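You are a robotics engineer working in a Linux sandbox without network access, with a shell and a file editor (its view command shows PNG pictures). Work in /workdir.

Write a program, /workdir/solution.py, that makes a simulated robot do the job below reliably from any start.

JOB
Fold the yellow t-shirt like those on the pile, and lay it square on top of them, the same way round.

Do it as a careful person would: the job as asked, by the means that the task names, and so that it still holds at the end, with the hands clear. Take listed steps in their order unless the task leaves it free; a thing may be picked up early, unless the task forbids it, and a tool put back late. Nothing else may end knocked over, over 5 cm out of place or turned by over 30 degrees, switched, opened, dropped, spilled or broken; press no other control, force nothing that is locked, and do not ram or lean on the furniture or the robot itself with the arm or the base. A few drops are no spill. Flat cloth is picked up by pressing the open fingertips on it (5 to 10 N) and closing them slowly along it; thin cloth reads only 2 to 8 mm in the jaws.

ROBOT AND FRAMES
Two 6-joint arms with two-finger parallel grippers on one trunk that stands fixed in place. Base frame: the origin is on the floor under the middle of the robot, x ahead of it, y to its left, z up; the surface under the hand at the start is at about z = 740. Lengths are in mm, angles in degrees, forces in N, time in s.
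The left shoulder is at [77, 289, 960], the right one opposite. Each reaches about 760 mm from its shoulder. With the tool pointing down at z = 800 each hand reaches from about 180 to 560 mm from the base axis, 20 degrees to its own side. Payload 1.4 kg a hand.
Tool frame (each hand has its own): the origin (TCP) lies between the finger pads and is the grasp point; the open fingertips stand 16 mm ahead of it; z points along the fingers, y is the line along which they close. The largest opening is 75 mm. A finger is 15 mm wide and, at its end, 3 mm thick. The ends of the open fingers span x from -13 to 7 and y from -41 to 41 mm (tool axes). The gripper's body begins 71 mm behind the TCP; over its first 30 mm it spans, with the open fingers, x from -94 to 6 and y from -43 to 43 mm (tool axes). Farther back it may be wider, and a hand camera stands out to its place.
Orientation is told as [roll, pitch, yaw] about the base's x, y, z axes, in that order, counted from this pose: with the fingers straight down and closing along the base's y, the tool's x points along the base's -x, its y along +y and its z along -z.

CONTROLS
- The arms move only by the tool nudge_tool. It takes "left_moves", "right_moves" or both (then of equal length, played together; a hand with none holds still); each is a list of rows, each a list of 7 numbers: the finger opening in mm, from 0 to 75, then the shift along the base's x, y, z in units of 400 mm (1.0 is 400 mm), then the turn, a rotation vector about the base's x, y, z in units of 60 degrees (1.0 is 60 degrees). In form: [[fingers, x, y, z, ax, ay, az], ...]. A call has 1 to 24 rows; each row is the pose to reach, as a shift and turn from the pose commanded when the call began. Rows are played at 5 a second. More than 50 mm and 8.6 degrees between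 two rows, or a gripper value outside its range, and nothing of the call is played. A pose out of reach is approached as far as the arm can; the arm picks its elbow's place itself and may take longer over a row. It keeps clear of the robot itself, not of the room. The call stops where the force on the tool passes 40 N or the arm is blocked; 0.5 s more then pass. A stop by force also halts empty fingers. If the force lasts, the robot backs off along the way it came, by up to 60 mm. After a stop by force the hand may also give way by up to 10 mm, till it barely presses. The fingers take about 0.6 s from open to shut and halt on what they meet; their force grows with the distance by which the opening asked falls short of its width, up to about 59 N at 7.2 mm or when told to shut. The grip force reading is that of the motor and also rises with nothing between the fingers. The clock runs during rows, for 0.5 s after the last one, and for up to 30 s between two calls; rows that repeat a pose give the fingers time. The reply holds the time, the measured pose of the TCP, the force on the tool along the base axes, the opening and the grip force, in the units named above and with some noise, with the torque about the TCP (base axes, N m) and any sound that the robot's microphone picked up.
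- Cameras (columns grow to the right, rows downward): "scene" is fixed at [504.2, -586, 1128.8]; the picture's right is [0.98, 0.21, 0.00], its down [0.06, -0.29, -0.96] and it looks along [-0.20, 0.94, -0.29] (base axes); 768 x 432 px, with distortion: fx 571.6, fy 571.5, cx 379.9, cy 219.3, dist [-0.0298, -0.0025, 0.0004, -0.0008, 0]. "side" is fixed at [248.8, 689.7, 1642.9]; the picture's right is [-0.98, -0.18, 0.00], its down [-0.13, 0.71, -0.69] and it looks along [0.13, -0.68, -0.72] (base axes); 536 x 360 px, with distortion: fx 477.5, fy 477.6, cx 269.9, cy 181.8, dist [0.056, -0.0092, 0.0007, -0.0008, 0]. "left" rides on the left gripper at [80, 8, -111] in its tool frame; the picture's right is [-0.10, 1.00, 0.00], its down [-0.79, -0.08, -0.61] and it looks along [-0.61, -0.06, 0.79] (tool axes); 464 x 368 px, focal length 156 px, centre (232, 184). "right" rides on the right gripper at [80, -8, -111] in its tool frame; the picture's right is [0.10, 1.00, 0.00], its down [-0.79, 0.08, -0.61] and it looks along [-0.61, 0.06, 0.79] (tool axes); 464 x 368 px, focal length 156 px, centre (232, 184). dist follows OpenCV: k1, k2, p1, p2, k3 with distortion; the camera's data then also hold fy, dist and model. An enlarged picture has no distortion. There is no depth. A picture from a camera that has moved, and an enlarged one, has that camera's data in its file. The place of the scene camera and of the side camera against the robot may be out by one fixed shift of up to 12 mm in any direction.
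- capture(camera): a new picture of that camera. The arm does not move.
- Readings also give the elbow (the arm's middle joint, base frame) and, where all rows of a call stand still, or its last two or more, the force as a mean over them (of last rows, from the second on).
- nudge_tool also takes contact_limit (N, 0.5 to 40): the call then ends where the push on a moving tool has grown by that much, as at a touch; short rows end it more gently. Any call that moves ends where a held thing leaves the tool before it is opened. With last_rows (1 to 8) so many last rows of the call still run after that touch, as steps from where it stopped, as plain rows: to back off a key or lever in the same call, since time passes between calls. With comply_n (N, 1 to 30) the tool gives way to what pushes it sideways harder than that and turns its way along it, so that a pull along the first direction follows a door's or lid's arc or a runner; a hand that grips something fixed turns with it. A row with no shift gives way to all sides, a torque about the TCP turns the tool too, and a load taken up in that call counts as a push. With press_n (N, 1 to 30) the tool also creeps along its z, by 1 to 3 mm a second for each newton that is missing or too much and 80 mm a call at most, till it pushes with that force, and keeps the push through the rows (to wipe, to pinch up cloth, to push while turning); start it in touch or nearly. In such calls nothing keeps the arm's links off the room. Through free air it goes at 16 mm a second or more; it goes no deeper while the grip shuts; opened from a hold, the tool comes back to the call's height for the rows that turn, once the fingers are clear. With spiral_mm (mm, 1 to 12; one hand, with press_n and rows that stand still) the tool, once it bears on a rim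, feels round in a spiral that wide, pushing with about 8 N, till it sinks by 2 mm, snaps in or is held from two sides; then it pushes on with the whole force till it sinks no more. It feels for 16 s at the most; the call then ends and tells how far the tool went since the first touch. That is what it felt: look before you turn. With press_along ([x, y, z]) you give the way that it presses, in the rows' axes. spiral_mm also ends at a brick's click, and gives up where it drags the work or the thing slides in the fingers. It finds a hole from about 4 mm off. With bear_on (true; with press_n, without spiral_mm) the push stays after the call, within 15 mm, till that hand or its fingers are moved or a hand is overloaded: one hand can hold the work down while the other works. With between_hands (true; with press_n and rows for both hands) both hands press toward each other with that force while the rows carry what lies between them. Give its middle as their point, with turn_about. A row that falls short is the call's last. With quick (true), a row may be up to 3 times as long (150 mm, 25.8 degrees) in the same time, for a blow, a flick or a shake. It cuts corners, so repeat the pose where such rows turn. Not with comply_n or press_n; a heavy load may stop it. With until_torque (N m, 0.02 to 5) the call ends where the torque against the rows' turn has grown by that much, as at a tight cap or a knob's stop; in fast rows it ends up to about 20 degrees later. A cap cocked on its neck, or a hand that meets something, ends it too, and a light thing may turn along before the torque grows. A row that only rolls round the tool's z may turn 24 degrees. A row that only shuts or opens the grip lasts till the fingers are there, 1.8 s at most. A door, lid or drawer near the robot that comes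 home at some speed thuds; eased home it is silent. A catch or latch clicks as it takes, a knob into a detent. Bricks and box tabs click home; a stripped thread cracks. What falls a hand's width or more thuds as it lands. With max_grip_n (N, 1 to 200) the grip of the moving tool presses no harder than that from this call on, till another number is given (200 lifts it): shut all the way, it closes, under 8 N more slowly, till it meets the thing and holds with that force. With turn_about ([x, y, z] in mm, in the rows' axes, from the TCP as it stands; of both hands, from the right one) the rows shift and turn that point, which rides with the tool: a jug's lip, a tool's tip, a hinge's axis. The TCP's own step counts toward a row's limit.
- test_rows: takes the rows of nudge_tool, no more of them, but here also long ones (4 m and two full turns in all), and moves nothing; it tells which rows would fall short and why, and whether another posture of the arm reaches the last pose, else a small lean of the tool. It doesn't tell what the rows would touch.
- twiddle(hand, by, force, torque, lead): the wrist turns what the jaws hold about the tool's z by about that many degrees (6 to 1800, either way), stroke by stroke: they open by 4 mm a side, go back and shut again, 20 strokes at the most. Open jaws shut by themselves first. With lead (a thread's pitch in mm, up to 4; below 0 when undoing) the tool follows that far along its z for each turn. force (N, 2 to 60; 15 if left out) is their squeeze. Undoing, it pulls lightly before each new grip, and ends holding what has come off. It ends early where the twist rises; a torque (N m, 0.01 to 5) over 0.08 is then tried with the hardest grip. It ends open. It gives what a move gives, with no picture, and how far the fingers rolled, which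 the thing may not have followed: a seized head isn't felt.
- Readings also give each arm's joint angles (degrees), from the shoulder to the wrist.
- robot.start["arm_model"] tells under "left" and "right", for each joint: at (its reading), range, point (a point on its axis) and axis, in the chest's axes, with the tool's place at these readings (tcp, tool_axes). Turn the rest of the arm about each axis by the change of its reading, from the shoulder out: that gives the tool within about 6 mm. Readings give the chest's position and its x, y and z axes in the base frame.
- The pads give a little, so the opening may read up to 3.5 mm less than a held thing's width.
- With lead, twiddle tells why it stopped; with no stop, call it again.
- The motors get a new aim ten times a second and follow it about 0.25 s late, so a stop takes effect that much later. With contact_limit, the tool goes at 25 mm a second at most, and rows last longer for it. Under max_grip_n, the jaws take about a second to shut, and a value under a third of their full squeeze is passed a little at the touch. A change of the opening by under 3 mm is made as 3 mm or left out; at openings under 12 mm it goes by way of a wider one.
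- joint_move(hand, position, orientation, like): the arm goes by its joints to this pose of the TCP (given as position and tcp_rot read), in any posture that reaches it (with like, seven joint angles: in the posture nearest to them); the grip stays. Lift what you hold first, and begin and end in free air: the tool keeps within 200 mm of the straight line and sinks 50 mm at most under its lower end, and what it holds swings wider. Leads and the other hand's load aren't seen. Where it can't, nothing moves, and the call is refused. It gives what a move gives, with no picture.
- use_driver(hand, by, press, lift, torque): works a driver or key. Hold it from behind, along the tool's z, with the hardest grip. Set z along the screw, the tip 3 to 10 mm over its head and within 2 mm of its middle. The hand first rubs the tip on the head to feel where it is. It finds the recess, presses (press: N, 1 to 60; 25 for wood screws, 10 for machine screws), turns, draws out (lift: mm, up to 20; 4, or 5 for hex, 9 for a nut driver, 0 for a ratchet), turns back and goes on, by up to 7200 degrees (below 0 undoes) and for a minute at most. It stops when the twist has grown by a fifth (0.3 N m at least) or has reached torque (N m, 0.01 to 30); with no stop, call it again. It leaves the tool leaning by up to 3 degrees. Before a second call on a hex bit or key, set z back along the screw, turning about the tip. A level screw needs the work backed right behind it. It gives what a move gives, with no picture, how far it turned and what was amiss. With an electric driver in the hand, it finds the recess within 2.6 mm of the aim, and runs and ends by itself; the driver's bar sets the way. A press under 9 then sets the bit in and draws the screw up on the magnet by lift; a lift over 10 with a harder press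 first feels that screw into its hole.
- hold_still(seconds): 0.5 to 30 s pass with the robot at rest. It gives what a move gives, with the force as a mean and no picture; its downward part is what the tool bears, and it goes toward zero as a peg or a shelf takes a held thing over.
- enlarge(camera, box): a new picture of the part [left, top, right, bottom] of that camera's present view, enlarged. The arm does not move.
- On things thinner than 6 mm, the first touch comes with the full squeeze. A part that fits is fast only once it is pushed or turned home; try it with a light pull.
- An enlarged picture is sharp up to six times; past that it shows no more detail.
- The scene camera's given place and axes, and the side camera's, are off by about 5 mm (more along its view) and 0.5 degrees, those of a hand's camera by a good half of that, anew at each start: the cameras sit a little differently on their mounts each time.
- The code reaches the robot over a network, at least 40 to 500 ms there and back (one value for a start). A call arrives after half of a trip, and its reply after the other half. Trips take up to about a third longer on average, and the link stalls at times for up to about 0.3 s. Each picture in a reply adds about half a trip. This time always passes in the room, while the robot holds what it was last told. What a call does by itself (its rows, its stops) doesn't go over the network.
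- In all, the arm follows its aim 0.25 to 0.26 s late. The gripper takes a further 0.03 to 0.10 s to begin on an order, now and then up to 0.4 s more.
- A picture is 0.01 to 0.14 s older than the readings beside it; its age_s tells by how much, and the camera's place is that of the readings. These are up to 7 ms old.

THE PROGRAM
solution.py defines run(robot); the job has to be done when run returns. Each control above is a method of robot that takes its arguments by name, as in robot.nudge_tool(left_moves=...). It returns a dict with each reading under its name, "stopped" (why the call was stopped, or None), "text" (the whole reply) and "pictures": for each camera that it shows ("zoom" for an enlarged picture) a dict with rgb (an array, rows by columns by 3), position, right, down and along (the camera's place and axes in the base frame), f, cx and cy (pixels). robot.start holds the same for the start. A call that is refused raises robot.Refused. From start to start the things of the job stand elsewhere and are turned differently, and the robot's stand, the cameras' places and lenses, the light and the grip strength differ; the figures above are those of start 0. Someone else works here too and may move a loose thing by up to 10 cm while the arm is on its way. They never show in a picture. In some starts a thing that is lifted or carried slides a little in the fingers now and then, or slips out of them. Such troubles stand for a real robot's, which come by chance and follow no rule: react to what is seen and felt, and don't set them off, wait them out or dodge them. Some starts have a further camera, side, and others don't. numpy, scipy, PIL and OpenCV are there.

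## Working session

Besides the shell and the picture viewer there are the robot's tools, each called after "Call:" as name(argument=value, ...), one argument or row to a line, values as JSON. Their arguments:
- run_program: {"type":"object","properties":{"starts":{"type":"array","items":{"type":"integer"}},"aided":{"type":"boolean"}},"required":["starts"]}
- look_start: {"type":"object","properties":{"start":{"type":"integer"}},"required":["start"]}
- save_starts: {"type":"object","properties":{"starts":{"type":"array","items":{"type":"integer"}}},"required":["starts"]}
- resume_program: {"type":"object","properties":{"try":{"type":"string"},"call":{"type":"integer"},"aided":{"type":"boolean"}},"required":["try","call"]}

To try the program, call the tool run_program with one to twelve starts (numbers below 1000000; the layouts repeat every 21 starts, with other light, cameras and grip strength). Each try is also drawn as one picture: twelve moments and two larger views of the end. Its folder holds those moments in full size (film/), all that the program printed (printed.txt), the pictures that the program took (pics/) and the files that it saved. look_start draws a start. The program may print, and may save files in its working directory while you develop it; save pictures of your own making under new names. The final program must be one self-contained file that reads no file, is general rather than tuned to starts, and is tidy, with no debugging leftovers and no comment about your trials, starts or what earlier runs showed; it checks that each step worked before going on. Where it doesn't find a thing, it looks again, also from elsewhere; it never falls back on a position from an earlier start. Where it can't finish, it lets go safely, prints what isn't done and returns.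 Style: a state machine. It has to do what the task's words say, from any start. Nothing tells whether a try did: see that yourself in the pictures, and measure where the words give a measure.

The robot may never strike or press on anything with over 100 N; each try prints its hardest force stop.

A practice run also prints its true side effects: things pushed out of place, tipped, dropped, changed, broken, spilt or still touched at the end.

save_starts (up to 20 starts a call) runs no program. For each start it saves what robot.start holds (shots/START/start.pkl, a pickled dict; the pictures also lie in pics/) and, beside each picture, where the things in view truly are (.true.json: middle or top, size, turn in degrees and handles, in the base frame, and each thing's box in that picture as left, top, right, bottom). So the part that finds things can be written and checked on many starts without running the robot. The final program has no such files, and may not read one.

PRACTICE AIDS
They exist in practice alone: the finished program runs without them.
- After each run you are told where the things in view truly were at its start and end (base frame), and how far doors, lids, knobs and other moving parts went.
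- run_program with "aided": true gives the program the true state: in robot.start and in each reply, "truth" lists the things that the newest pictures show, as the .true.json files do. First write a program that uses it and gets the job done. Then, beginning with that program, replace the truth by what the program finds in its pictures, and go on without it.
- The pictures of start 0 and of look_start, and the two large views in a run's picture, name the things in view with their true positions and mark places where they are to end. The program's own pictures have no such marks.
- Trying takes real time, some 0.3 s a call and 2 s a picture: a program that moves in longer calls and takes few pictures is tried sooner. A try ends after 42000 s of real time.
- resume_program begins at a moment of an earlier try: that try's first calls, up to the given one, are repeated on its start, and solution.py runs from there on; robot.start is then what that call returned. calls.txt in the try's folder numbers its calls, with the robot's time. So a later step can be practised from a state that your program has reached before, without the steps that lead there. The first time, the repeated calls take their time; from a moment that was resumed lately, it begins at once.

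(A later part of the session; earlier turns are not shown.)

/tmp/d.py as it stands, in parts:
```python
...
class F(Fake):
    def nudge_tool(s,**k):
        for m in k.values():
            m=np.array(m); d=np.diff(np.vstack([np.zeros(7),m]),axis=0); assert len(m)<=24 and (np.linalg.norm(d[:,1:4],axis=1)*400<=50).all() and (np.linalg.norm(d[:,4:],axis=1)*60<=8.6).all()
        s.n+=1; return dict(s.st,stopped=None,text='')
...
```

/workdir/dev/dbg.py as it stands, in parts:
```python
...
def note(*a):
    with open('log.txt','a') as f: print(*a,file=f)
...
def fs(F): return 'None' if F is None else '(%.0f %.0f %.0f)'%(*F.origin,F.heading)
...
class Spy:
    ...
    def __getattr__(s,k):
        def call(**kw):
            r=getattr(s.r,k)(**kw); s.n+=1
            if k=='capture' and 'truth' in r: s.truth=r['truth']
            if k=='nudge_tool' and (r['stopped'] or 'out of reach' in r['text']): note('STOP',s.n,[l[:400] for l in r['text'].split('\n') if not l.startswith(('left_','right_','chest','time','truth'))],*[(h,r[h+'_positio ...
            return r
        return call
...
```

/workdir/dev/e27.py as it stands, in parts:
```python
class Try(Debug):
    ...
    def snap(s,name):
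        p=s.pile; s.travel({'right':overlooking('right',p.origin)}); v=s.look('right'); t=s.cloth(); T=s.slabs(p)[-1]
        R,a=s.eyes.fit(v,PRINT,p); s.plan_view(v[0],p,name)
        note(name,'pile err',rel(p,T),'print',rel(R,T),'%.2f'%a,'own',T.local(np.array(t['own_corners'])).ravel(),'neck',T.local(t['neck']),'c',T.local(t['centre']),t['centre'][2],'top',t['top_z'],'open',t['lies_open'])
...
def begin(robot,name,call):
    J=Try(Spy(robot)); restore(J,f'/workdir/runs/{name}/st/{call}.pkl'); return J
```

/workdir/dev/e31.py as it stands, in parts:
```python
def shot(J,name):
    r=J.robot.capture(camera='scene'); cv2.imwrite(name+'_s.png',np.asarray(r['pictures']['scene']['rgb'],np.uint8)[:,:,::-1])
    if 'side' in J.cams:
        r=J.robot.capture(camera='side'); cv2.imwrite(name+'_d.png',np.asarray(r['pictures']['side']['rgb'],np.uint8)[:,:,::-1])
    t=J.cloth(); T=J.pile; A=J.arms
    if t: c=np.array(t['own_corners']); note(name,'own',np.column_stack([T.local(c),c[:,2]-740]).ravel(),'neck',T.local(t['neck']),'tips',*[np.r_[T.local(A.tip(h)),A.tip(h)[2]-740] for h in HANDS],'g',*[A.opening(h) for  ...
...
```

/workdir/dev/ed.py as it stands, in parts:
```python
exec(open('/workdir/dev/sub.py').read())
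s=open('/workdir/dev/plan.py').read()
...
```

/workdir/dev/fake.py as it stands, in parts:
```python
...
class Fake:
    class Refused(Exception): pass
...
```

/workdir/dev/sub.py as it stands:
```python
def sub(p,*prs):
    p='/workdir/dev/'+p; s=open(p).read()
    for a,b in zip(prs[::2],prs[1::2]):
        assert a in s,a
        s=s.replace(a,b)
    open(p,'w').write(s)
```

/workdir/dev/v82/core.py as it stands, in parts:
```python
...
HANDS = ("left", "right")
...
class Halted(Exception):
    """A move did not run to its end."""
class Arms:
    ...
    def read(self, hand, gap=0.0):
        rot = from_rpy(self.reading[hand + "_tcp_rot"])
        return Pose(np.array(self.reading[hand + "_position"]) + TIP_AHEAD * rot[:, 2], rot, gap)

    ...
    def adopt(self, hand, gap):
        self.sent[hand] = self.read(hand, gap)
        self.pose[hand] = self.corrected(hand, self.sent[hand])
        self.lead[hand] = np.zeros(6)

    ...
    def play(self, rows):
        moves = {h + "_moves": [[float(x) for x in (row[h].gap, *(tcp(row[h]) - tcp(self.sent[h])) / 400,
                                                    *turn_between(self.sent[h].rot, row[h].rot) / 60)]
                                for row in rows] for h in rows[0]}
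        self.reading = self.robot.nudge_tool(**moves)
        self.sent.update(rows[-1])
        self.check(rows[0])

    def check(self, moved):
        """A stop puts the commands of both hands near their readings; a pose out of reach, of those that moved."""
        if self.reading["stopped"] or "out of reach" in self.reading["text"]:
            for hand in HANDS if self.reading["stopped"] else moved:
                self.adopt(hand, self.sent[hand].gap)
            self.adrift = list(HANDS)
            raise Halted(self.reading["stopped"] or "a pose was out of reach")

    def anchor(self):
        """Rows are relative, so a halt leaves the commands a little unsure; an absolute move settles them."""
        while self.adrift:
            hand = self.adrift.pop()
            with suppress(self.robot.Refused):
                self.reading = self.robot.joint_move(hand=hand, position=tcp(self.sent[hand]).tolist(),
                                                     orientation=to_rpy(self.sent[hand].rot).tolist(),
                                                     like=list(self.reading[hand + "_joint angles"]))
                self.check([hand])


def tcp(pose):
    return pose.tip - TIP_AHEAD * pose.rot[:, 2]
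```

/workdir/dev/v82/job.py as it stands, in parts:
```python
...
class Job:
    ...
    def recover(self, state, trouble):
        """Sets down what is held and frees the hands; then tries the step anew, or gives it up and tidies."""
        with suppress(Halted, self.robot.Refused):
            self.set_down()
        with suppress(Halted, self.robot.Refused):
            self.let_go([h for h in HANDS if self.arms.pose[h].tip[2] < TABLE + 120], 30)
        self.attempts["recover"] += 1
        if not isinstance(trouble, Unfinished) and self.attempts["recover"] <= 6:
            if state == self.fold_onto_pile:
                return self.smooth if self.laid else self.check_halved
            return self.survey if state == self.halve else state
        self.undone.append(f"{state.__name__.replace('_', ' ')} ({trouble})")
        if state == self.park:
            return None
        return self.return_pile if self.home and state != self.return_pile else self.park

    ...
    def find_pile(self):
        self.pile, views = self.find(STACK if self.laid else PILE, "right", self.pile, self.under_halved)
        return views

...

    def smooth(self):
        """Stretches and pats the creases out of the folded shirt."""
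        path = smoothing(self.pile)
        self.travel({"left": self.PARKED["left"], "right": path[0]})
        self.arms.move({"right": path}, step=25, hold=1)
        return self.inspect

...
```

```bash
cd /workdir; cat runs/083_start105003/log.txt; cat runs/083_start105003/calls.txt | tail -12; ls runs/083_start105003; python3 - <<'E'
import cv2,numpy as np
d='runs/083_start105003/'
S=[cv2.imread(d+f's{k}_s.png') for k in range(4)]; D=[cv2.imread(d+f's{k}_d.png') for k in range(4)]
cv2.imwrite('dev/t2.png',np.vstack([np.hstack([cv2.resize(x,(536,302)) for x in S]),np.hstack(D)]))
E
```

```text
start None ['time: 145.3', "left joints allow a turn about the tool's z of: [120.0, -130.0]", "right joints allow a turn about the tool's z of: [190.0, -50.0]"] ('left', [329.3, 328.5, 997.3], [-1.9, 0.5, -3.8], 75.1, [-6.4, 10.6, 0.0, 89.2, 81.5, 88.6, -3.2], array([ 332.,  330., 1006.])) ('right', [411.5, -203.4, 862.4], [0.5, -0.2, 2.7], 51.6, [18.9, 23.8, 0.0, 102.0, 48.2, 84.7, -60.3], array([ 409., -204.,  854.]))
s0 own [ 62. -17.  43.  88. -43.  43.  20.  44.  51.   4. -52.  43.] neck [100. -12.] tips [-518.  130.  241.] [  1. -28. 103.] g 75.1 51.6
call 1 24 None ['time: 152.8', "right joints allow a turn about the tool's z of: [190.0, -50.0]"] [399.1, -248.2, 804.7] [ 393. -247.  788.] [-1.6, 0.2, 8.1] 65.2 [12.6, 26.4, 0.0, 113.2, 36.1, 84.3, -66.5]
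s1 own [ 62. -17.  42.  85. -41.  42.  21.  45.  51.   4. -52.  42.] neck [104.  -6.] tips [-518.  130.  243.] [ 35. -57.  47.] g 75.1 65.2
call 2 24 None ['time: 158.6', "right joints allow a turn about the tool's z of: [180.0, -60.0]"] [386.3, -174.8, 866.7] [ 387. -177.  877.] [0.9, -0.3, -2.5] 72.2 [24.6, 19.2, 0.0, 107.6, 44.8, 85.3, -54.2]
s2 own [ 62. -16.  43.  83. -42.  43.  21.  45.  51.   4. -52.  43.] neck [105.  -3.] tips [-518.  130.  243.] [-35. -38. 108.] g 75.1 72.2
call 3 24 None ['time: 164.3', "right joints allow a turn about the tool's z of: [130.0, -110.0]"] [430.9, -186.0, 860.9] [ 436. -185.  870.] [7.3, 1.7, -0.2] 45.2 [18.7, 30.9, 0.0, 91.7, 48.7, 91.0, -10.8]
s3 own [ 62. -16.  43.  83. -42.  43.  21.  45.  51.   4. -52.  43.] neck [105.  -3.] tips [-518.  131.  244.] [ -6.  -1. 102.] g 75.1 45.2
END SystemExit()
62 145.3 s nudge_tool
63 145.3 s capture
64 145.5 s capture
65 152.8 s nudge_tool
66 152.8 s capture
67 153.0 s capture
68 158.6 s nudge_tool
69 158.7 s capture
70 158.8 s capture
71 164.3 s nudge_tool
72 164.4 s capture
73 164.5 s capture
calls.txt
film
film.png
log.txt
pics
printed.txt
s0_d.png
s0_s.png
s1_d.png
s1_s.png
s2_d.png
s2_s.png
s3_d.png
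s3_s.png
solution.py
```

View /workdir/dev/t2.png

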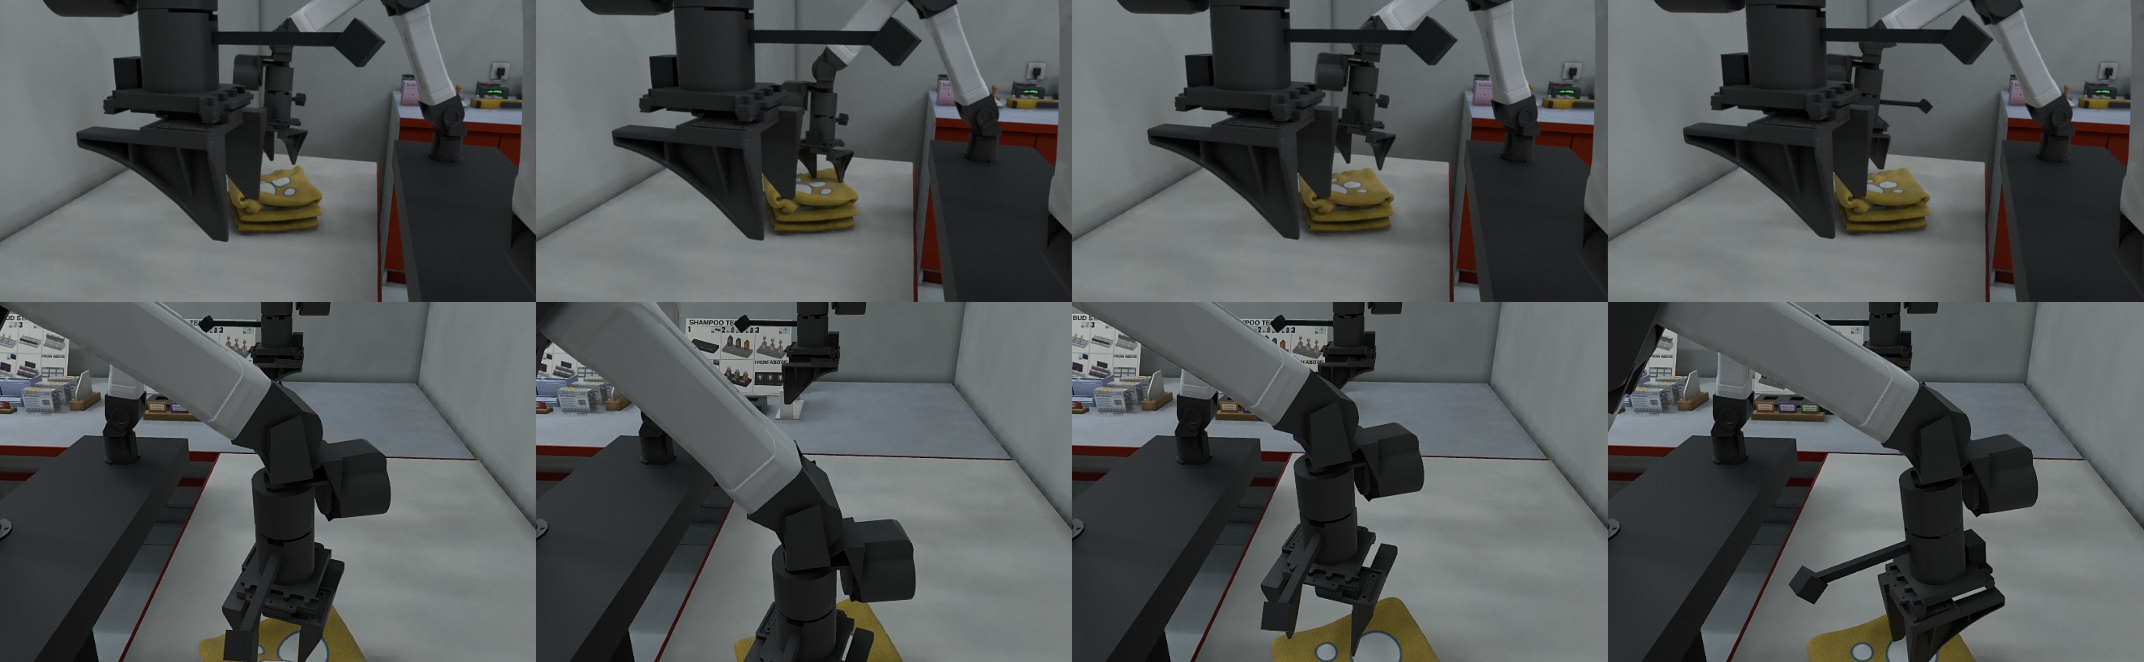

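```bash
cd /workdir; cp dev/v82_solution.py solution.py; export OMP_NUM_THREADS=1 OPENBLAS_NUM_THREADS=1; cat dev/rp3.py | head -60; time python3 dev/rp3.py 082 105005 105015 105011 105001
```

```text
"""replay: plan views of every located thing from the halved shirt on; rp3.py RUN starts"""
import sys,glob,json,pickle,types,cv2,numpy as np
np.set_printoptions(suppress=True,linewidth=200)
run=sys.argv[1]; only=sys.argv[2:]
st=pickle.load(open('/workdir/shots/0/start.pkl','rb')); rows=[]
for d in sorted(glob.glob(f'/workdir/runs/{run}_start*'),key=lambda s:int(s.split('start')[-1])):
    n=int(d.split('start')[-1])
    if only and str(n) not in only: continue
    m=types.ModuleType('m'); sys.modules['m']=m; exec(open(d+'/solution.py').read(),m.__dict__)
    def cam(p): return np.array(p['position']),np.column_stack([p['right'],p['down'],p['along']])
    MOUNT={}
    for h in m.HANDS:
        R=m.from_rpy(st[h+'_tcp_rot']); c,A=cam(st['pictures'][h]); MOUNT[h]=R.T@(c-np.array(st[h+'_position'])),R.T@A
    def load(f):
        p=json.load(open(f[:-3]+'json')); p['rgb']=cv2.imread(f)[:,:,::-1]; return p
    Q={h:sorted(glob.glob(f'{d}/pics/*_{h}.png')) for h in m.HANDS}
    class R:
        Refused=KeyError; start=st
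    tiles=[]; out=[]
    def plan(s,V,F,z,txt):
        cells=m.grid(np.arange(175,-175,-1.),np.arange(175,-175,-1.)); pos,turn=s.eyes.camera(V)
        loc=(np.dstack([F.at(cells[...,0],cells[...,1]),np.full(cells.shape[:2],740.+z)])-pos)@turn
        o=cv2.remap(np.ascontiguousarray(V.rgb),(V.centre+V.focal*loc[...,:2]/loc[...,2:]).astype(np.float32),None,cv2.INTER_CUBIC)[:,:,::-1]
        o=np.clip(o*1.2,0,255).astype(np.uint8).copy(); cv2.polylines(o,[(175-m.PILE_CORNERS)[:,::-1].round().astype(np.int32)],True,(255,120,0),1)
        cv2.putText(o,f'{n} {txt}',(4,14),0,0.5,(0,0,255)); tiles.append(o)
    def rel(F,T): return '(%.0f %.0f %.0f)'%(*T.local(F.origin),m.wrap(F.heading-T.heading))
    class J(m.Job):
        def view(s,h,reply=None):
            p=load(Q[h].pop(0)); c,A=cam(p); u,_,v=np.linalg.svd(A@MOUNT[h][1].T); Rt=u@v
            V=m.View(h,p,m.Pose(c-Rt@MOUNT[h][0]+16*Rt[:,2],Rt,0)); V.rgb=p['rgb']; s.last=V; return V
        def look(s,*hs): return [s.view(h) for h in hs]
        def find_halved(s):
            v=m.Job.find_halved(s); s.hv=v[0]; return v
        def fold_onto_pile(s):
            plan(s,s.hv,s.halved,12,'halved'); out.append('halved '+rel(s.halved,m.HALVING_PLACE)+' pile '+rel(s.pile,m.FOLDING_PLACE)); return m.Job.fold_onto_pile(s)
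        def find_pile(s):
            b=s.pile; v=m.Job.find_pile(s)
            if s.laid and not s.attempts['seen']:
                s.attempts['seen']=1; plan(s,v[0],b,60,'laid'); P,a=s.eyes.fit(v,m.PRINT,s.pile); out.append('stack '+rel(s.pile,b)+' print '+rel(P,b))
            elif s.laid and s.attempts['push the pile back']: plan(s,v[0],s.pile,60,'pushed')
            return v
        travel=press=let_go=carry=lambda *a,**k:None
        pinch=lambda *a:True; spread=lambda s:72.; near_down=lambda s,g:{h:np.zeros(3) for h in g}
    j=J(R); j.arms.move=lambda *a,**k:None
    try: j.run()
    except IndexError: print('OUT OF PICTURES')
    print(n,*out,flush=True); cv2.imwrite(d+'/halved.png',tiles[0]); cv2.imwrite(d+'/laid.png',tiles[1])
    rows.append(np.hstack((tiles+[tiles[0]*0]*5)[:5]))
cv2.imwrite('/workdir/dev/t.png',np.vstack(rows))
105001 halved (103 -2 0) pile (9 -12 6) stack (-2 -4 -1) print (0 8 1)
105005 halved (102 -0 3) pile (10 -3 4) stack (5 -6 2) print (4 8 4)
105011 halved (100 3 2) pile (9 -17 8) stack (8 -3 -0) print (18 9 -1)
105015 halved (105 -2 1) pile (13 -10 6) stack (1 -9 -3) print (0 -2 -6)
real	0m55.332s
user	0m52.590s
sys	0m1.470s
```

View /workdir/dev/t.png

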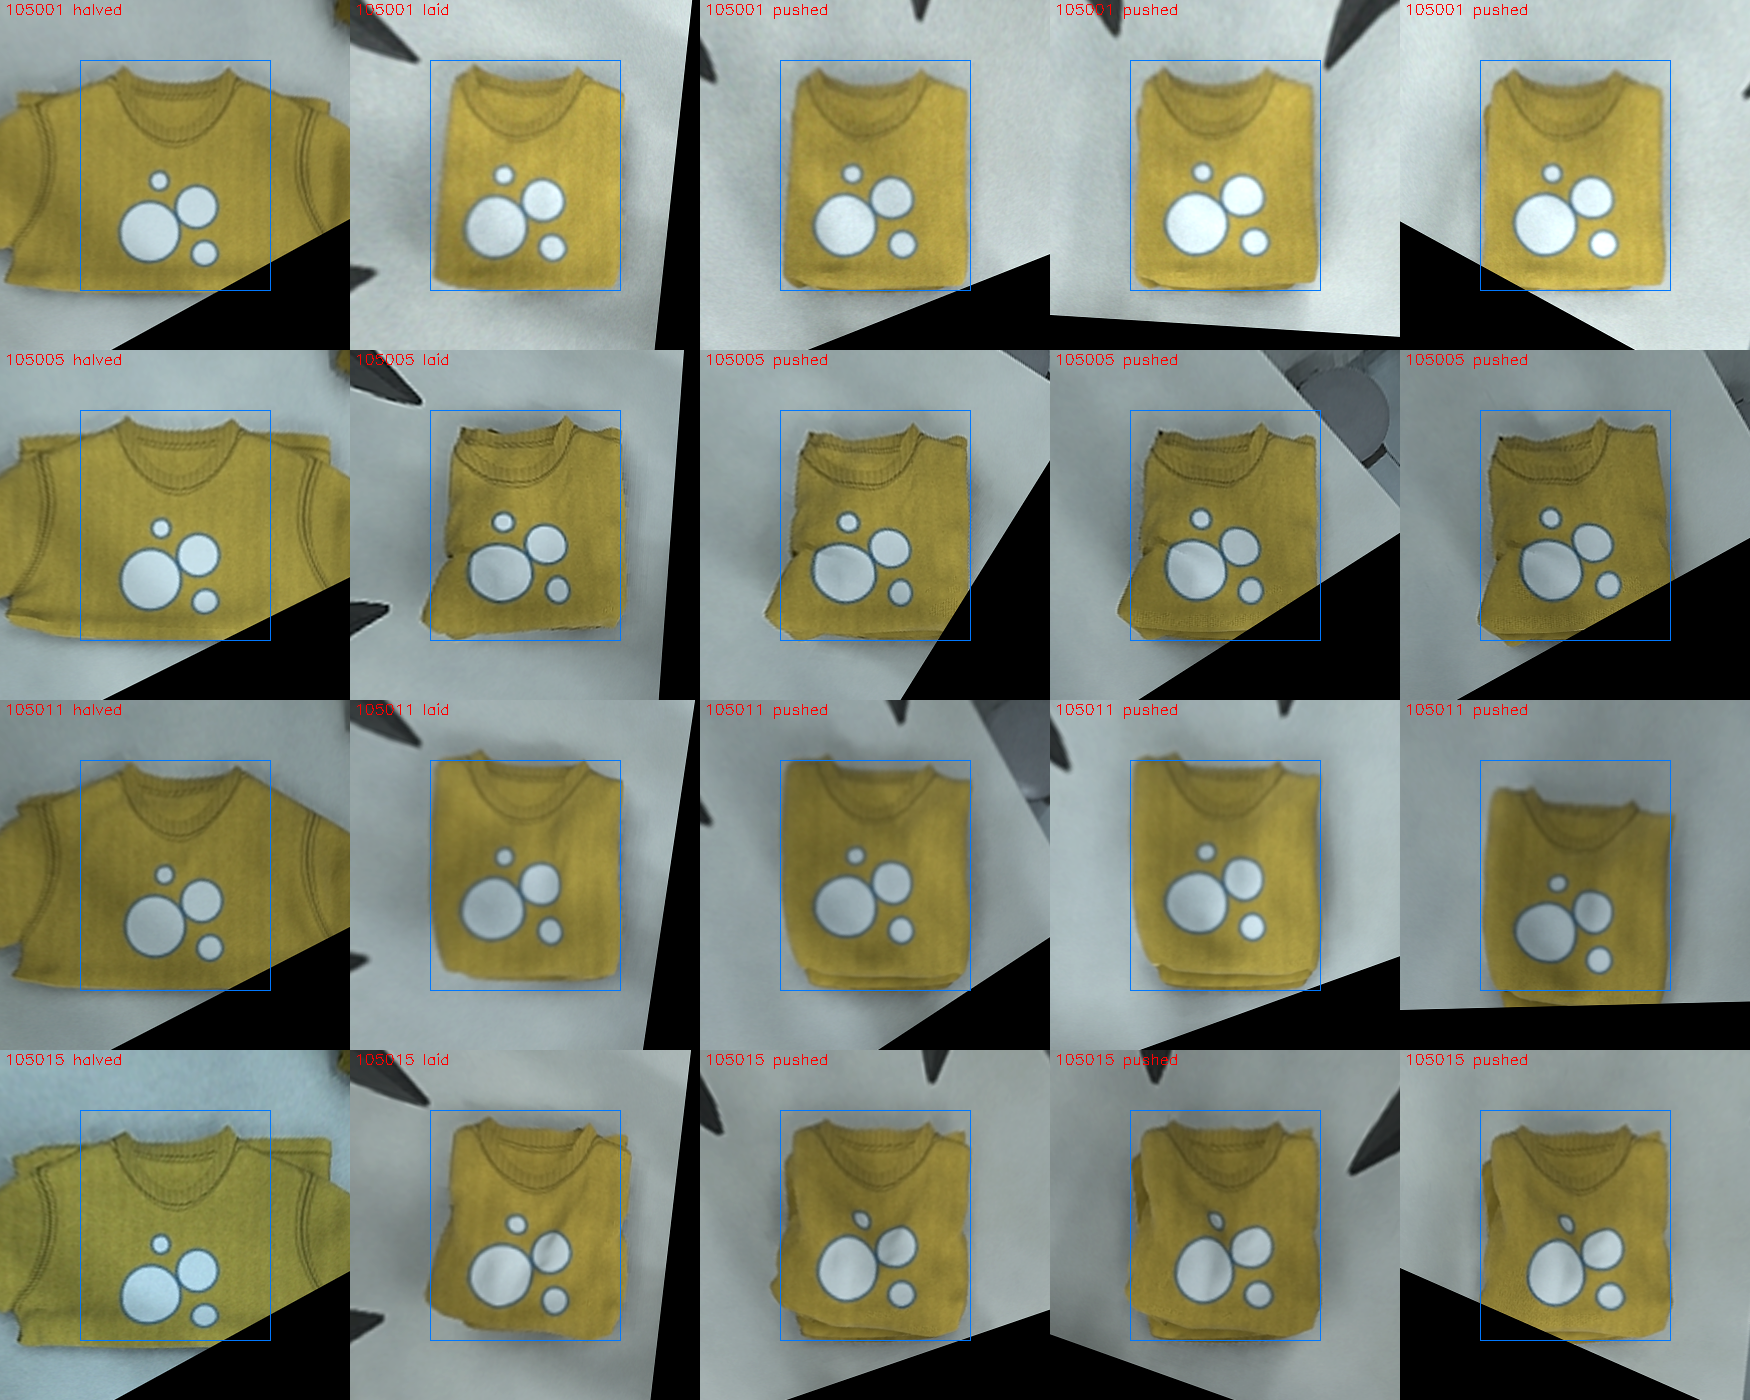

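```bash
cd /workdir; nproc; ls runs/*/halved.png | wc -l; ls -d runs/062_* runs/063_* runs/069_* runs/082_* | while read d; do [ -f $d/halved.png ] || echo $d; done
```

```text
2
44
runs/069_start94505
runs/069_start94508
runs/069_start94509
runs/069_start94516
runs/069_start94519
runs/082_start105000
runs/082_start105002
runs/082_start105003
runs/082_start105004
runs/082_start105006
runs/082_start105007
runs/082_start105012
runs/082_start105013
```

```bash
cd /workdir; export OMP_NUM_THREADS=1 OPENBLAS_NUM_THREADS=1; (python3 dev/rp3.py 069 94505 94508 94509 94516 94519 2>&1 | tail -6) & (python3 dev/rp3.py 082 105000 105002 105003 105004 105006 105007 105012 105013 2>&1 | tail -12); wait; python3 - <<'E'
import cv2,glob,numpy as np
for name,runs in (('t',('062','063')),('t2',('069','082'))):
    T=[]
    for r in runs:
        for d in sorted(glob.glob(f'/workdir/runs/{r}_start*')):
            a,b=cv2.imread(d+'/halved.png'),cv2.imread(d+'/laid.png')
            if a is None: continue
            T.append(cv2.resize(np.hstack([a[:310],b[:310,50:300]]),None,fx=0.8,fy=0.8,interpolation=cv2.INTER_AREA))
    while len(T)%4: T.append(T[0]*0)
    cv2.imwrite(f'/workdir/dev/{name}.png',np.vstack([np.hstack(T[i:i+4]) for i in range(0,len(T),4)]))
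E
```

```text
94505 halved (105 -4 2) pile (12 -3 4) stack (-4 -3 1) print (-0 15 5)
94508 halved (105 2 2) pile (5 -8 6) stack (1 -9 2) print (3 7 6)
94509 halved (106 4 0) pile (5 -10 4) stack (9 -11 1) print (14 5 -0)
94516 halved (101 -6 2) pile (8 -16 2) stack (-3 -2 0) print (5 15 3)
94519 halved (96 -0 0) pile (11 -7 5) stack (7 -5 -2) print (11 11 0)
105000 halved (101 2 1) pile (4 -9 7) stack (-0 -2 -0) print (7 10 3)
105002 halved (100 -2 2) pile (2 -12 5) stack (-5 -6 -1) print (-0 8 2)
Not done: inspect (could not lay the shirt neat and square on the pile)
Not done: return pile (found no way to push the pile back)
105003 halved (101 -5 1) pile (2 -11 6) stack (-135 136 32) print (-131 127 31)
105004 halved (102 -4 0) pile (0 -19 8) stack (7 -2 -1) print (9 4 -3)
105006 halved (99 -9 2) pile (5 -11 9) stack (1 0 3) print (-3 14 4)
105007 halved (96 0 -0) pile (9 -8 5) stack (9 -8 -1) print (10 5 -1)
105012 halved (102 1 -0) pile (6 -8 7) stack (8 0 -2) print (12 9 1)
105013 halved (99 4 2) pile (14 -10 3) stack (7 -3 -0) print (6 11 -0)
```

View /workdir/dev/t.png

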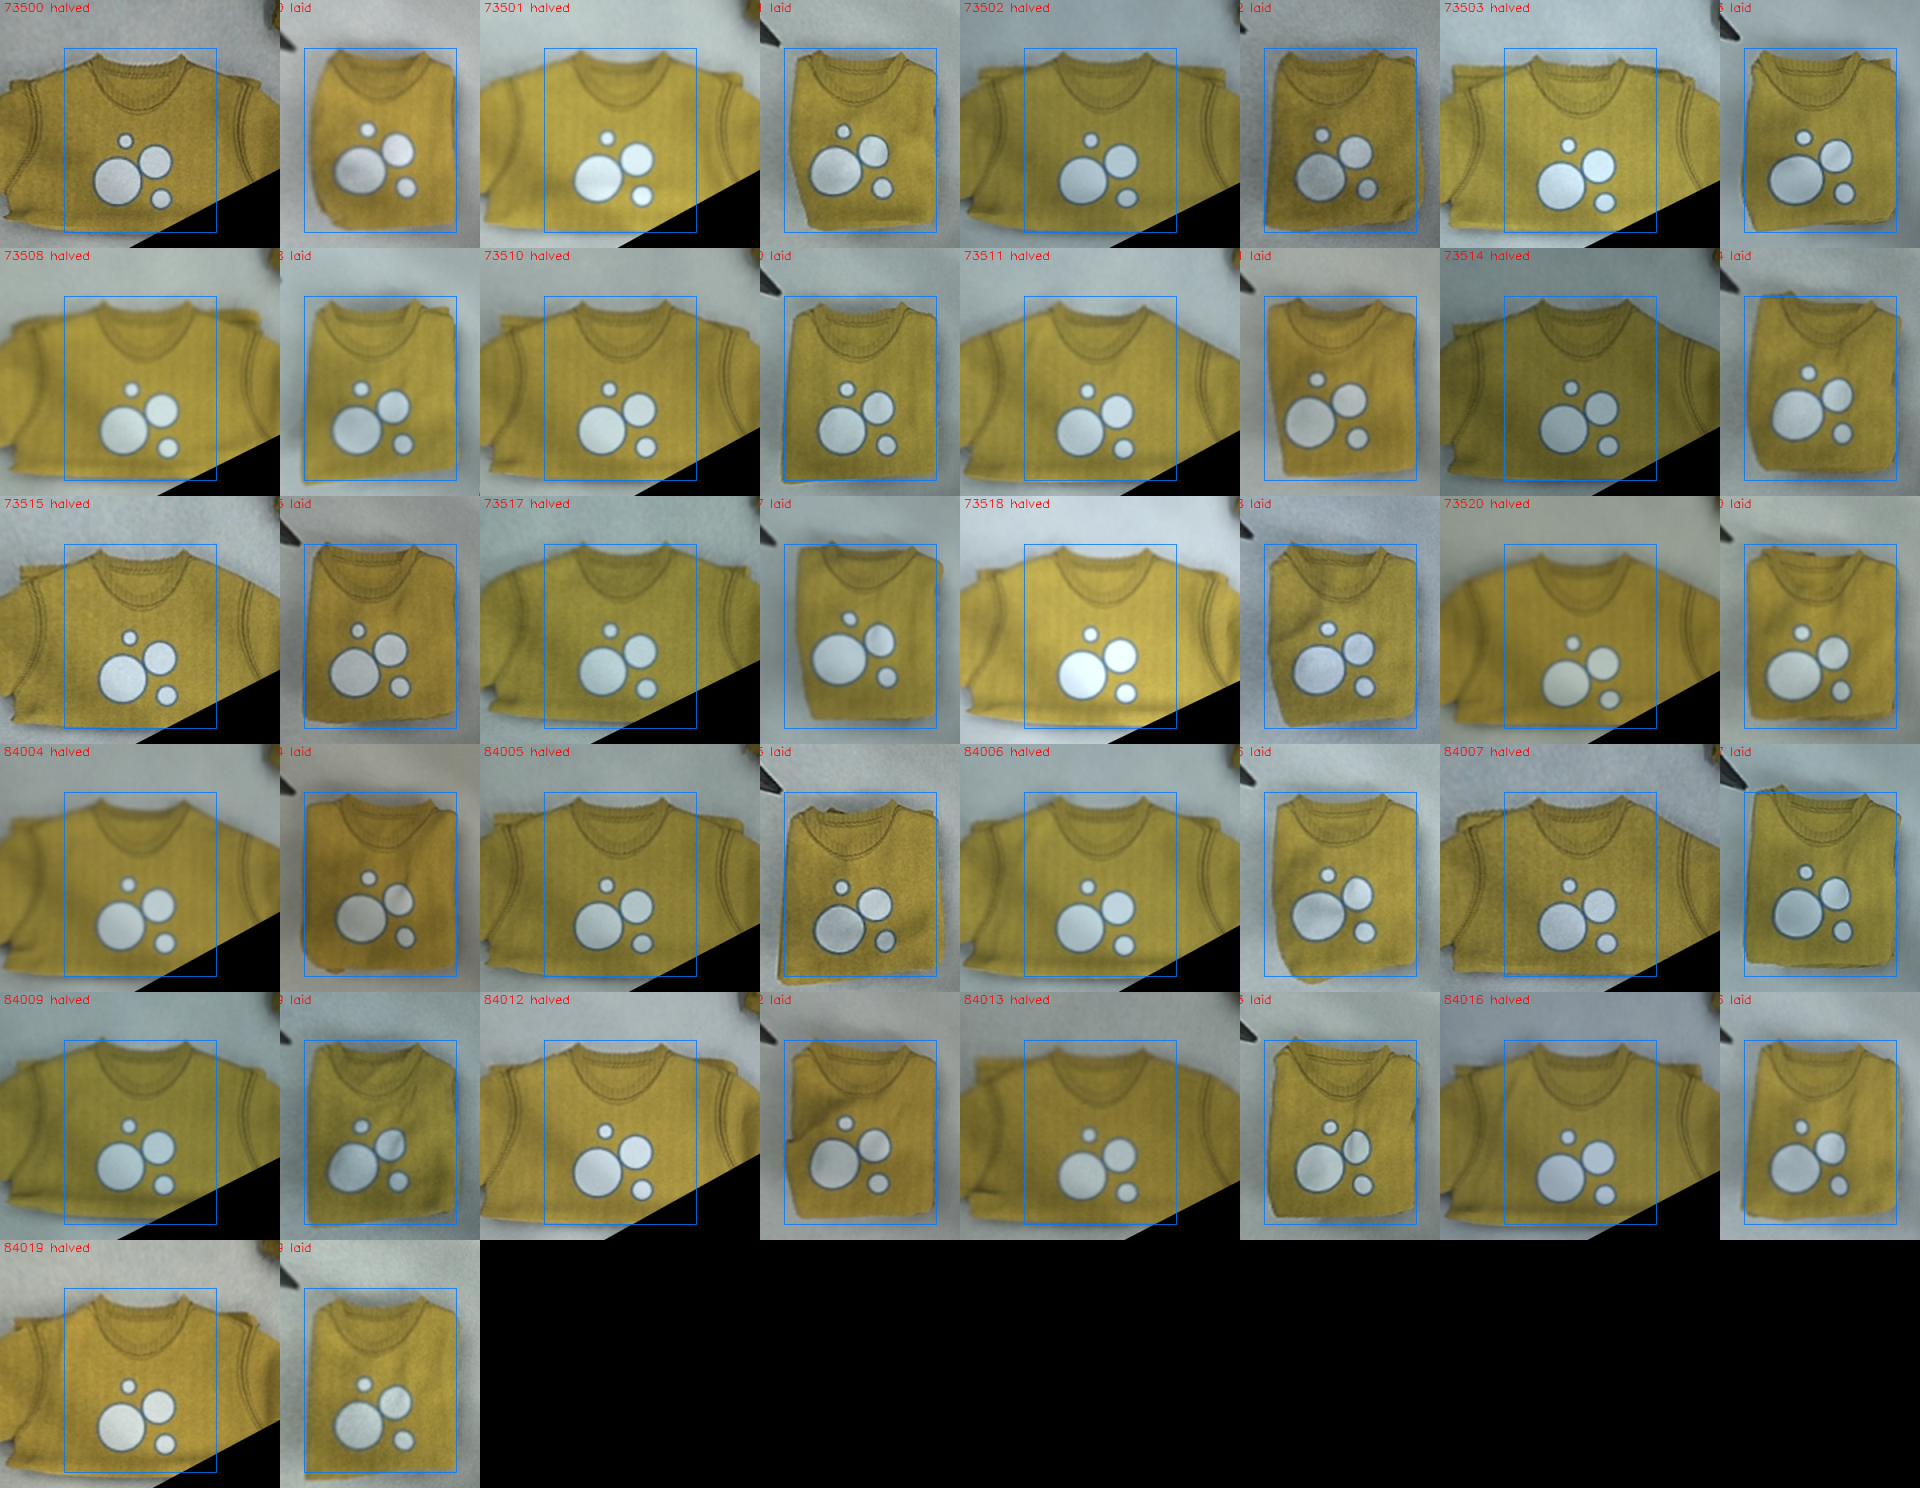

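View /workdir/dev/t2.png

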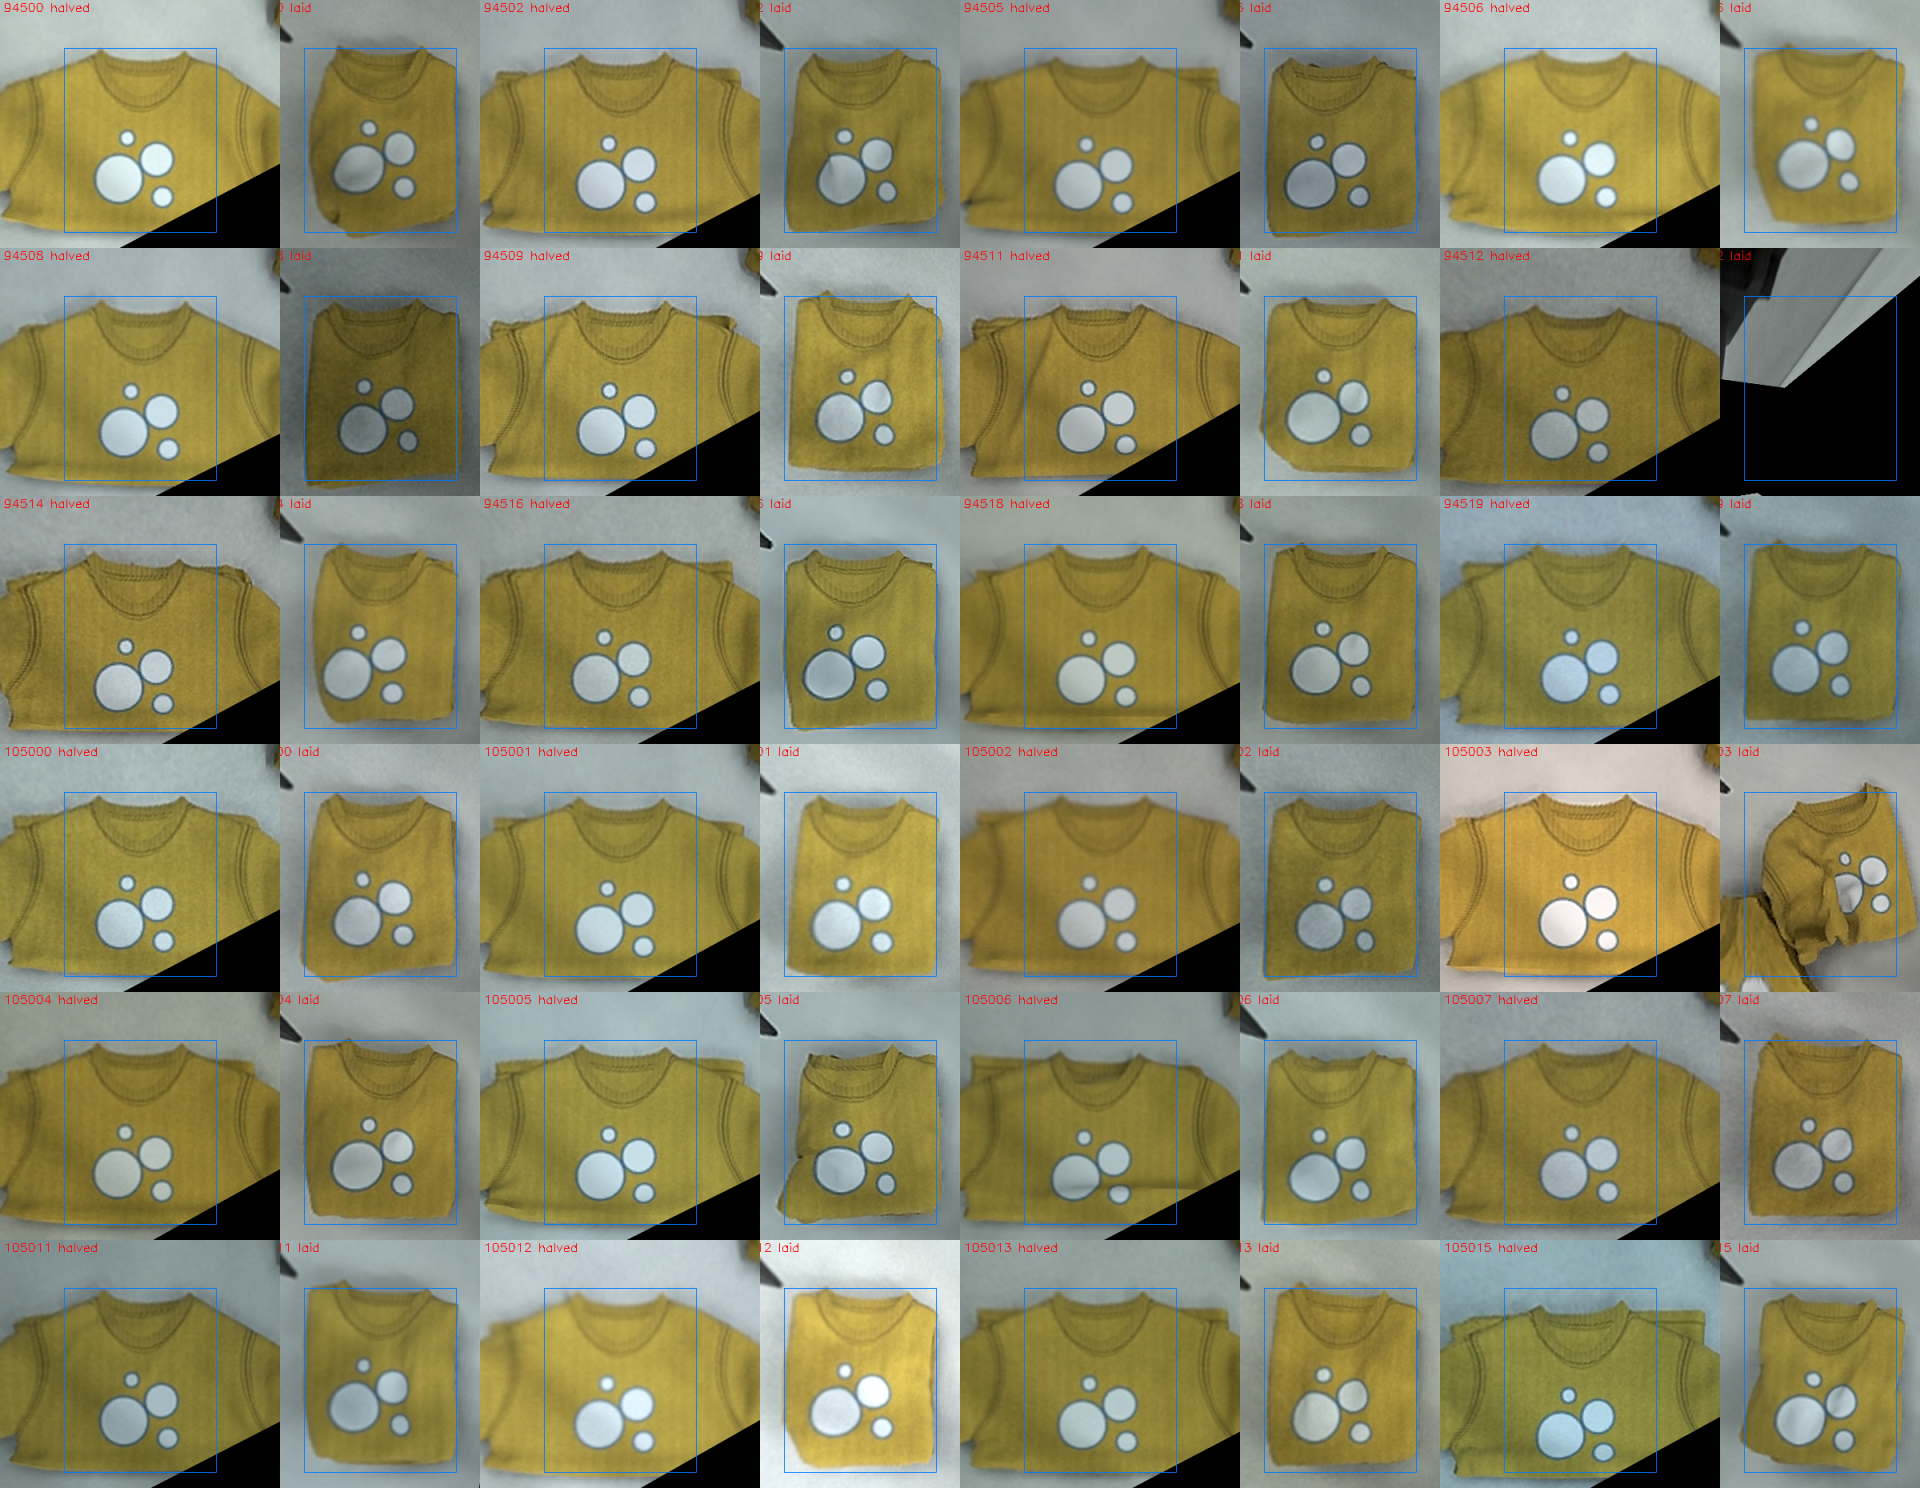

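```bash
cd /workdir/dev; python3 - <<'E'
exec(open('/workdir/dev/sub.py').read())
sub('core.py','''        self.reading = self.robot.nudge_tool(**moves)
        self.sent.update(rows[-1])
        self.check(rows[0])

    def check(self, moved):
        """A stop puts the commands of both hands near their readings; a pose out of reach, of those that moved."""
        if self.reading["stopped"] or "out of reach" in self.reading["text"]:
            for hand in HANDS if self.reading["stopped"] else moved:
                self.adopt(hand, self.sent[hand].gap)
            self.adrift = list(HANDS)
            raise Halted(self.reading["stopped"] or "a pose was out of reach")
''','''        try:
            self.reading = self.robot.nudge_tool(**moves)
        except self.robot.Refused as refusal:
            self.reading = self.robot.hold_still(seconds=0.5)
            self.halt(rows[0], f"a move was refused: {refusal}")
        self.sent.update(rows[-1])
        self.check(rows[0])

    def check(self, moved):
        """A stop puts the commands of both hands near their readings; a pose out of reach, of those that moved."""
        if self.reading["stopped"]:
            self.halt(HANDS, self.reading["stopped"])
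        if "out of reach" in self.reading["text"]:
            self.halt(moved, "a pose was out of reach")

    def halt(self, hands, reason):
        """Gives up the path and takes these hands to be where they are read."""
        for hand in hands:
            self.adopt(hand, self.sent[hand].gap)
        self.adrift = list(HANDS)
        raise Halted(reason)
''')
sub('job.py','''            if state == self.fold_onto_pile:
                return self.smooth if self.laid else self.check_halved
''','''            if state in (self.fold_onto_pile, self.smooth):
                return self.check_pile if self.laid else self.check_halved
''','''    def smooth(self):
''','''    def check_pile(self):
        """Looks whether a halt has shifted the pile with the shirt on it."""
        self.find_pile()
        return self.smooth

    def smooth(self):
''')
E
cat > go.py <<'E'
class Enough(BaseException): pass
def run(robot):
    J=begin(robot,'082_start105003',62); J.cams=['scene']
    spy=J.robot; k=[0]; real=spy.__getattr__('nudge_tool')
    def flaky(**kw):
        r=real(**kw); k[0]+=1
        note('call',k[0],r['time'],r['right_position'],'sent before',tcp(J.arms.sent['right']),r['right_ft_force'],r['right_finger_gap'])
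        if k[0]==2: raise robot.Refused('test')
        return r
    spy.nudge_tool=flaky
    state=J.smooth
    for _ in range(3):
        try: state=state()
        except (Halted, Unfinished, robot.Refused) as trouble: state=J.recover(state,trouble)
        note('next',state.__name__,fs(J.pile))
    J.snap('end')
E
cd ..; dev/mk.sh dev/core.py dev/see.py dev/plan.py dev/job.py dev/dbg.py dev/e27.py dev/e31.py dev/go.py
```

```text
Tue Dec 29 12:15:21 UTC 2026
```

Call:
resume_program(
  try="082_start105003",
  call=62,
  aided=true,
)

```text
start 105003: the program ran to its end; ended at 218 s after 20 calls; force stops 0; side effects: tee pile was pushed out of place; picture: runs/084_start105003/film.png
truly, at the start (base frame, mm): yellow t-shirt middle [546.0, 49.0, 742.0], its own corners (two of the hem, then the upper outer ends) [[313.0, 213.0, 742.0], [317.0, -120.0, 742.0], [664.0, -202.0, 743.0], [658.0, 302.0, 743.0]], the middle of its top edge [749.0, 51.0, 742.0], 100% lying open; folded yellow t-shirt middle [378.0, -323.0, 771.0], turned -71.0 degrees; folded yellow t-shirt middle [376.0, -317.0, 750.0], turned -74.0 degrees
truly, at the end (base frame, mm): yellow t-shirt middle [430.0, -185.0, 792.0], its own corners (two of the hem, then the upper outer ends) [[446.0, -258.0, 783.0], [433.0, -288.0, 783.0], [483.0, -194.0, 791.0], [389.0, -222.0, 783.0]], the middle of its top edge [482.0, -293.0, 783.0], 29% lying open; folded yellow t-shirt middle [429.0, -195.0, 771.0], turned -155.0 degrees; folded yellow t-shirt middle [428.0, -191.0, 750.0], turned -156.0 degrees
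```

```bash
cd /workdir; cat runs/084_start105003/log.txt | cut -c1-260; tail -22 runs/084_start105003/calls.txt | tr '\n' ';'
```

```text
== smooth
call 1 152.4 [397.9, -248.4, 804.9] sent before [ 409. -204.  854.] [-2.4, 0.2, 9.2] 65.2
call 2 158.0 [385.2, -174.5, 866.6] sent before [ 393. -247.  788.] [0.6, -0.6, -2.4] 72.2
TROUBLE smooth Halted('a move was refused: test') ['run:1276', 'f:1200', 'smooth:1097', 'move:284', 'play:310', 'halt:326']
- opening #65 t=159.1 w231 | r [ 379. -181.  848.] e[0. 0. 0.] F[-0. -0. -3.] g72.2
call 3 159.9 [382.0, -176.6, 866.7] sent before [ 382. -176.  867.] [-0.2, 0.5, -3.6] 65.2
call 4 161.3 [389.9, -176.9, 941.6] sent before [ 382. -177.  866.] [0.5, 1.3, -3.0] 65.2
next check_pile (433 -195 -64)
call 5 165.1 [411.9, -198.9, 1028.5] sent before [ 383. -181.  943.] [-8.8, -2.9, -5.5] 74.2
next smooth (434 -201 -66)
== smooth
call 6 171.0 [412.1, -207.6, 862.8] sent before [ 410. -203. 1015.] [0.3, -0.9, 2.9] 52.2
call 7 178.4 [396.9, -252.8, 804.9] sent before [ 410. -204.  853.] [1.0, 1.4, 10.7] 64.7
call 8 183.9 [388.5, -180.4, 866.2] sent before [ 393. -252.  788.] [0.2, -0.3, -4.1] 72.2
call 9 189.7 [431.8, -194.6, 860.2] sent before [ 388. -182.  877.] [8.2, 1.9, -0.1] 44.4
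call 10 195.1 [411.9, -276.8, 860.8] sent before [ 437. -190.  870.] [6.6, 1.0, -0.6] 44.4
call 11 200.5 [369.3, -195.5, 863.1] sent before [ 412. -276.  868.] [-5.7, -2.1, -1.4] 44.4
call 12 205.9 [449.6, -115.3, 809.1] sent before [ 370. -196.  864.] [-0.4, -1.3, 1.0] 44.4
call 13 211.2 [504.2, -242.4, 804.6] sent before [ 450. -114.  813.] [3.8, 0.5, 8.6] 44.4
call 14 215.6 [435.9, -225.1, 866.0] sent before [ 495. -241.  782.] [0.3, -1.4, -3.3] 44.4
next inspect (434 -201 -66)
call 15 218.1 [407.4, -203.9, 1020.1] sent before [ 439. -224.  878.] [-1.0, -0.5, -3.5] 75.1
end pile err (7 3 -1) print (13 16 1) 1.00 own [ 64. -11.  86. -36.  22.  49.   8. -48.] neck [111.   7.] c [-9.  5.] 792.0 top 823.0 open 0.29
61 140.8 s nudge_tool;62 145.3 s nudge_tool;63 152.4 s nudge_tool;64 158.0 s nudge_tool;65 159.1 s hold_still;66 159.9 s nudge_tool;67 161.3 s nudge_tool;68 165.1 s nudge_tool;69 165.9 s joint_move;70 166.7 s joint_move;71 166.8 s capture;72 171.0 s nudge_tool;73 178.4 s nudge_tool;74 183.9 s nudge_tool;75 189.7 s nudge_tool;76 195.1 s nudge_tool;77 200.5 s nudge_tool;78 205.9 s nudge_tool;79 211.2 s nudge_tool;80 215.6 s nudge_tool;81 218.1 s nudge_tool;82 218.2 s capture;
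```

View /workdir/runs/084_start105003/end.png

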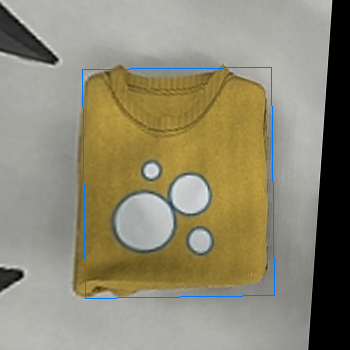

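```bash
cd /workdir; cat > dev/go.py <<'E'
def brief(r): return [l[:300] for l in r['text'].split('\n') if not l.startswith(('left_','right_','chest','truth'))]
def run(robot):
    J=begin(robot,'082_start105003',62); J.cams=['scene']
    r=robot.start; note('start',r['stopped'],brief(r),*[(h,r[h+'_position'],r[h+'_tcp_rot'],r[h+'_ft_force'],r[h+'_finger_gap'],r[h+'_joint angles'],tcp(J.arms.sent[h])) for h in HANDS])
    shot(J,'s0')
E
dev/mk.sh dev/core.py dev/see.py dev/plan.py dev/job.py dev/dbg.py dev/e27.py dev/e31.py dev/go.py
```

```text
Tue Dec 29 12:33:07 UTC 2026
```

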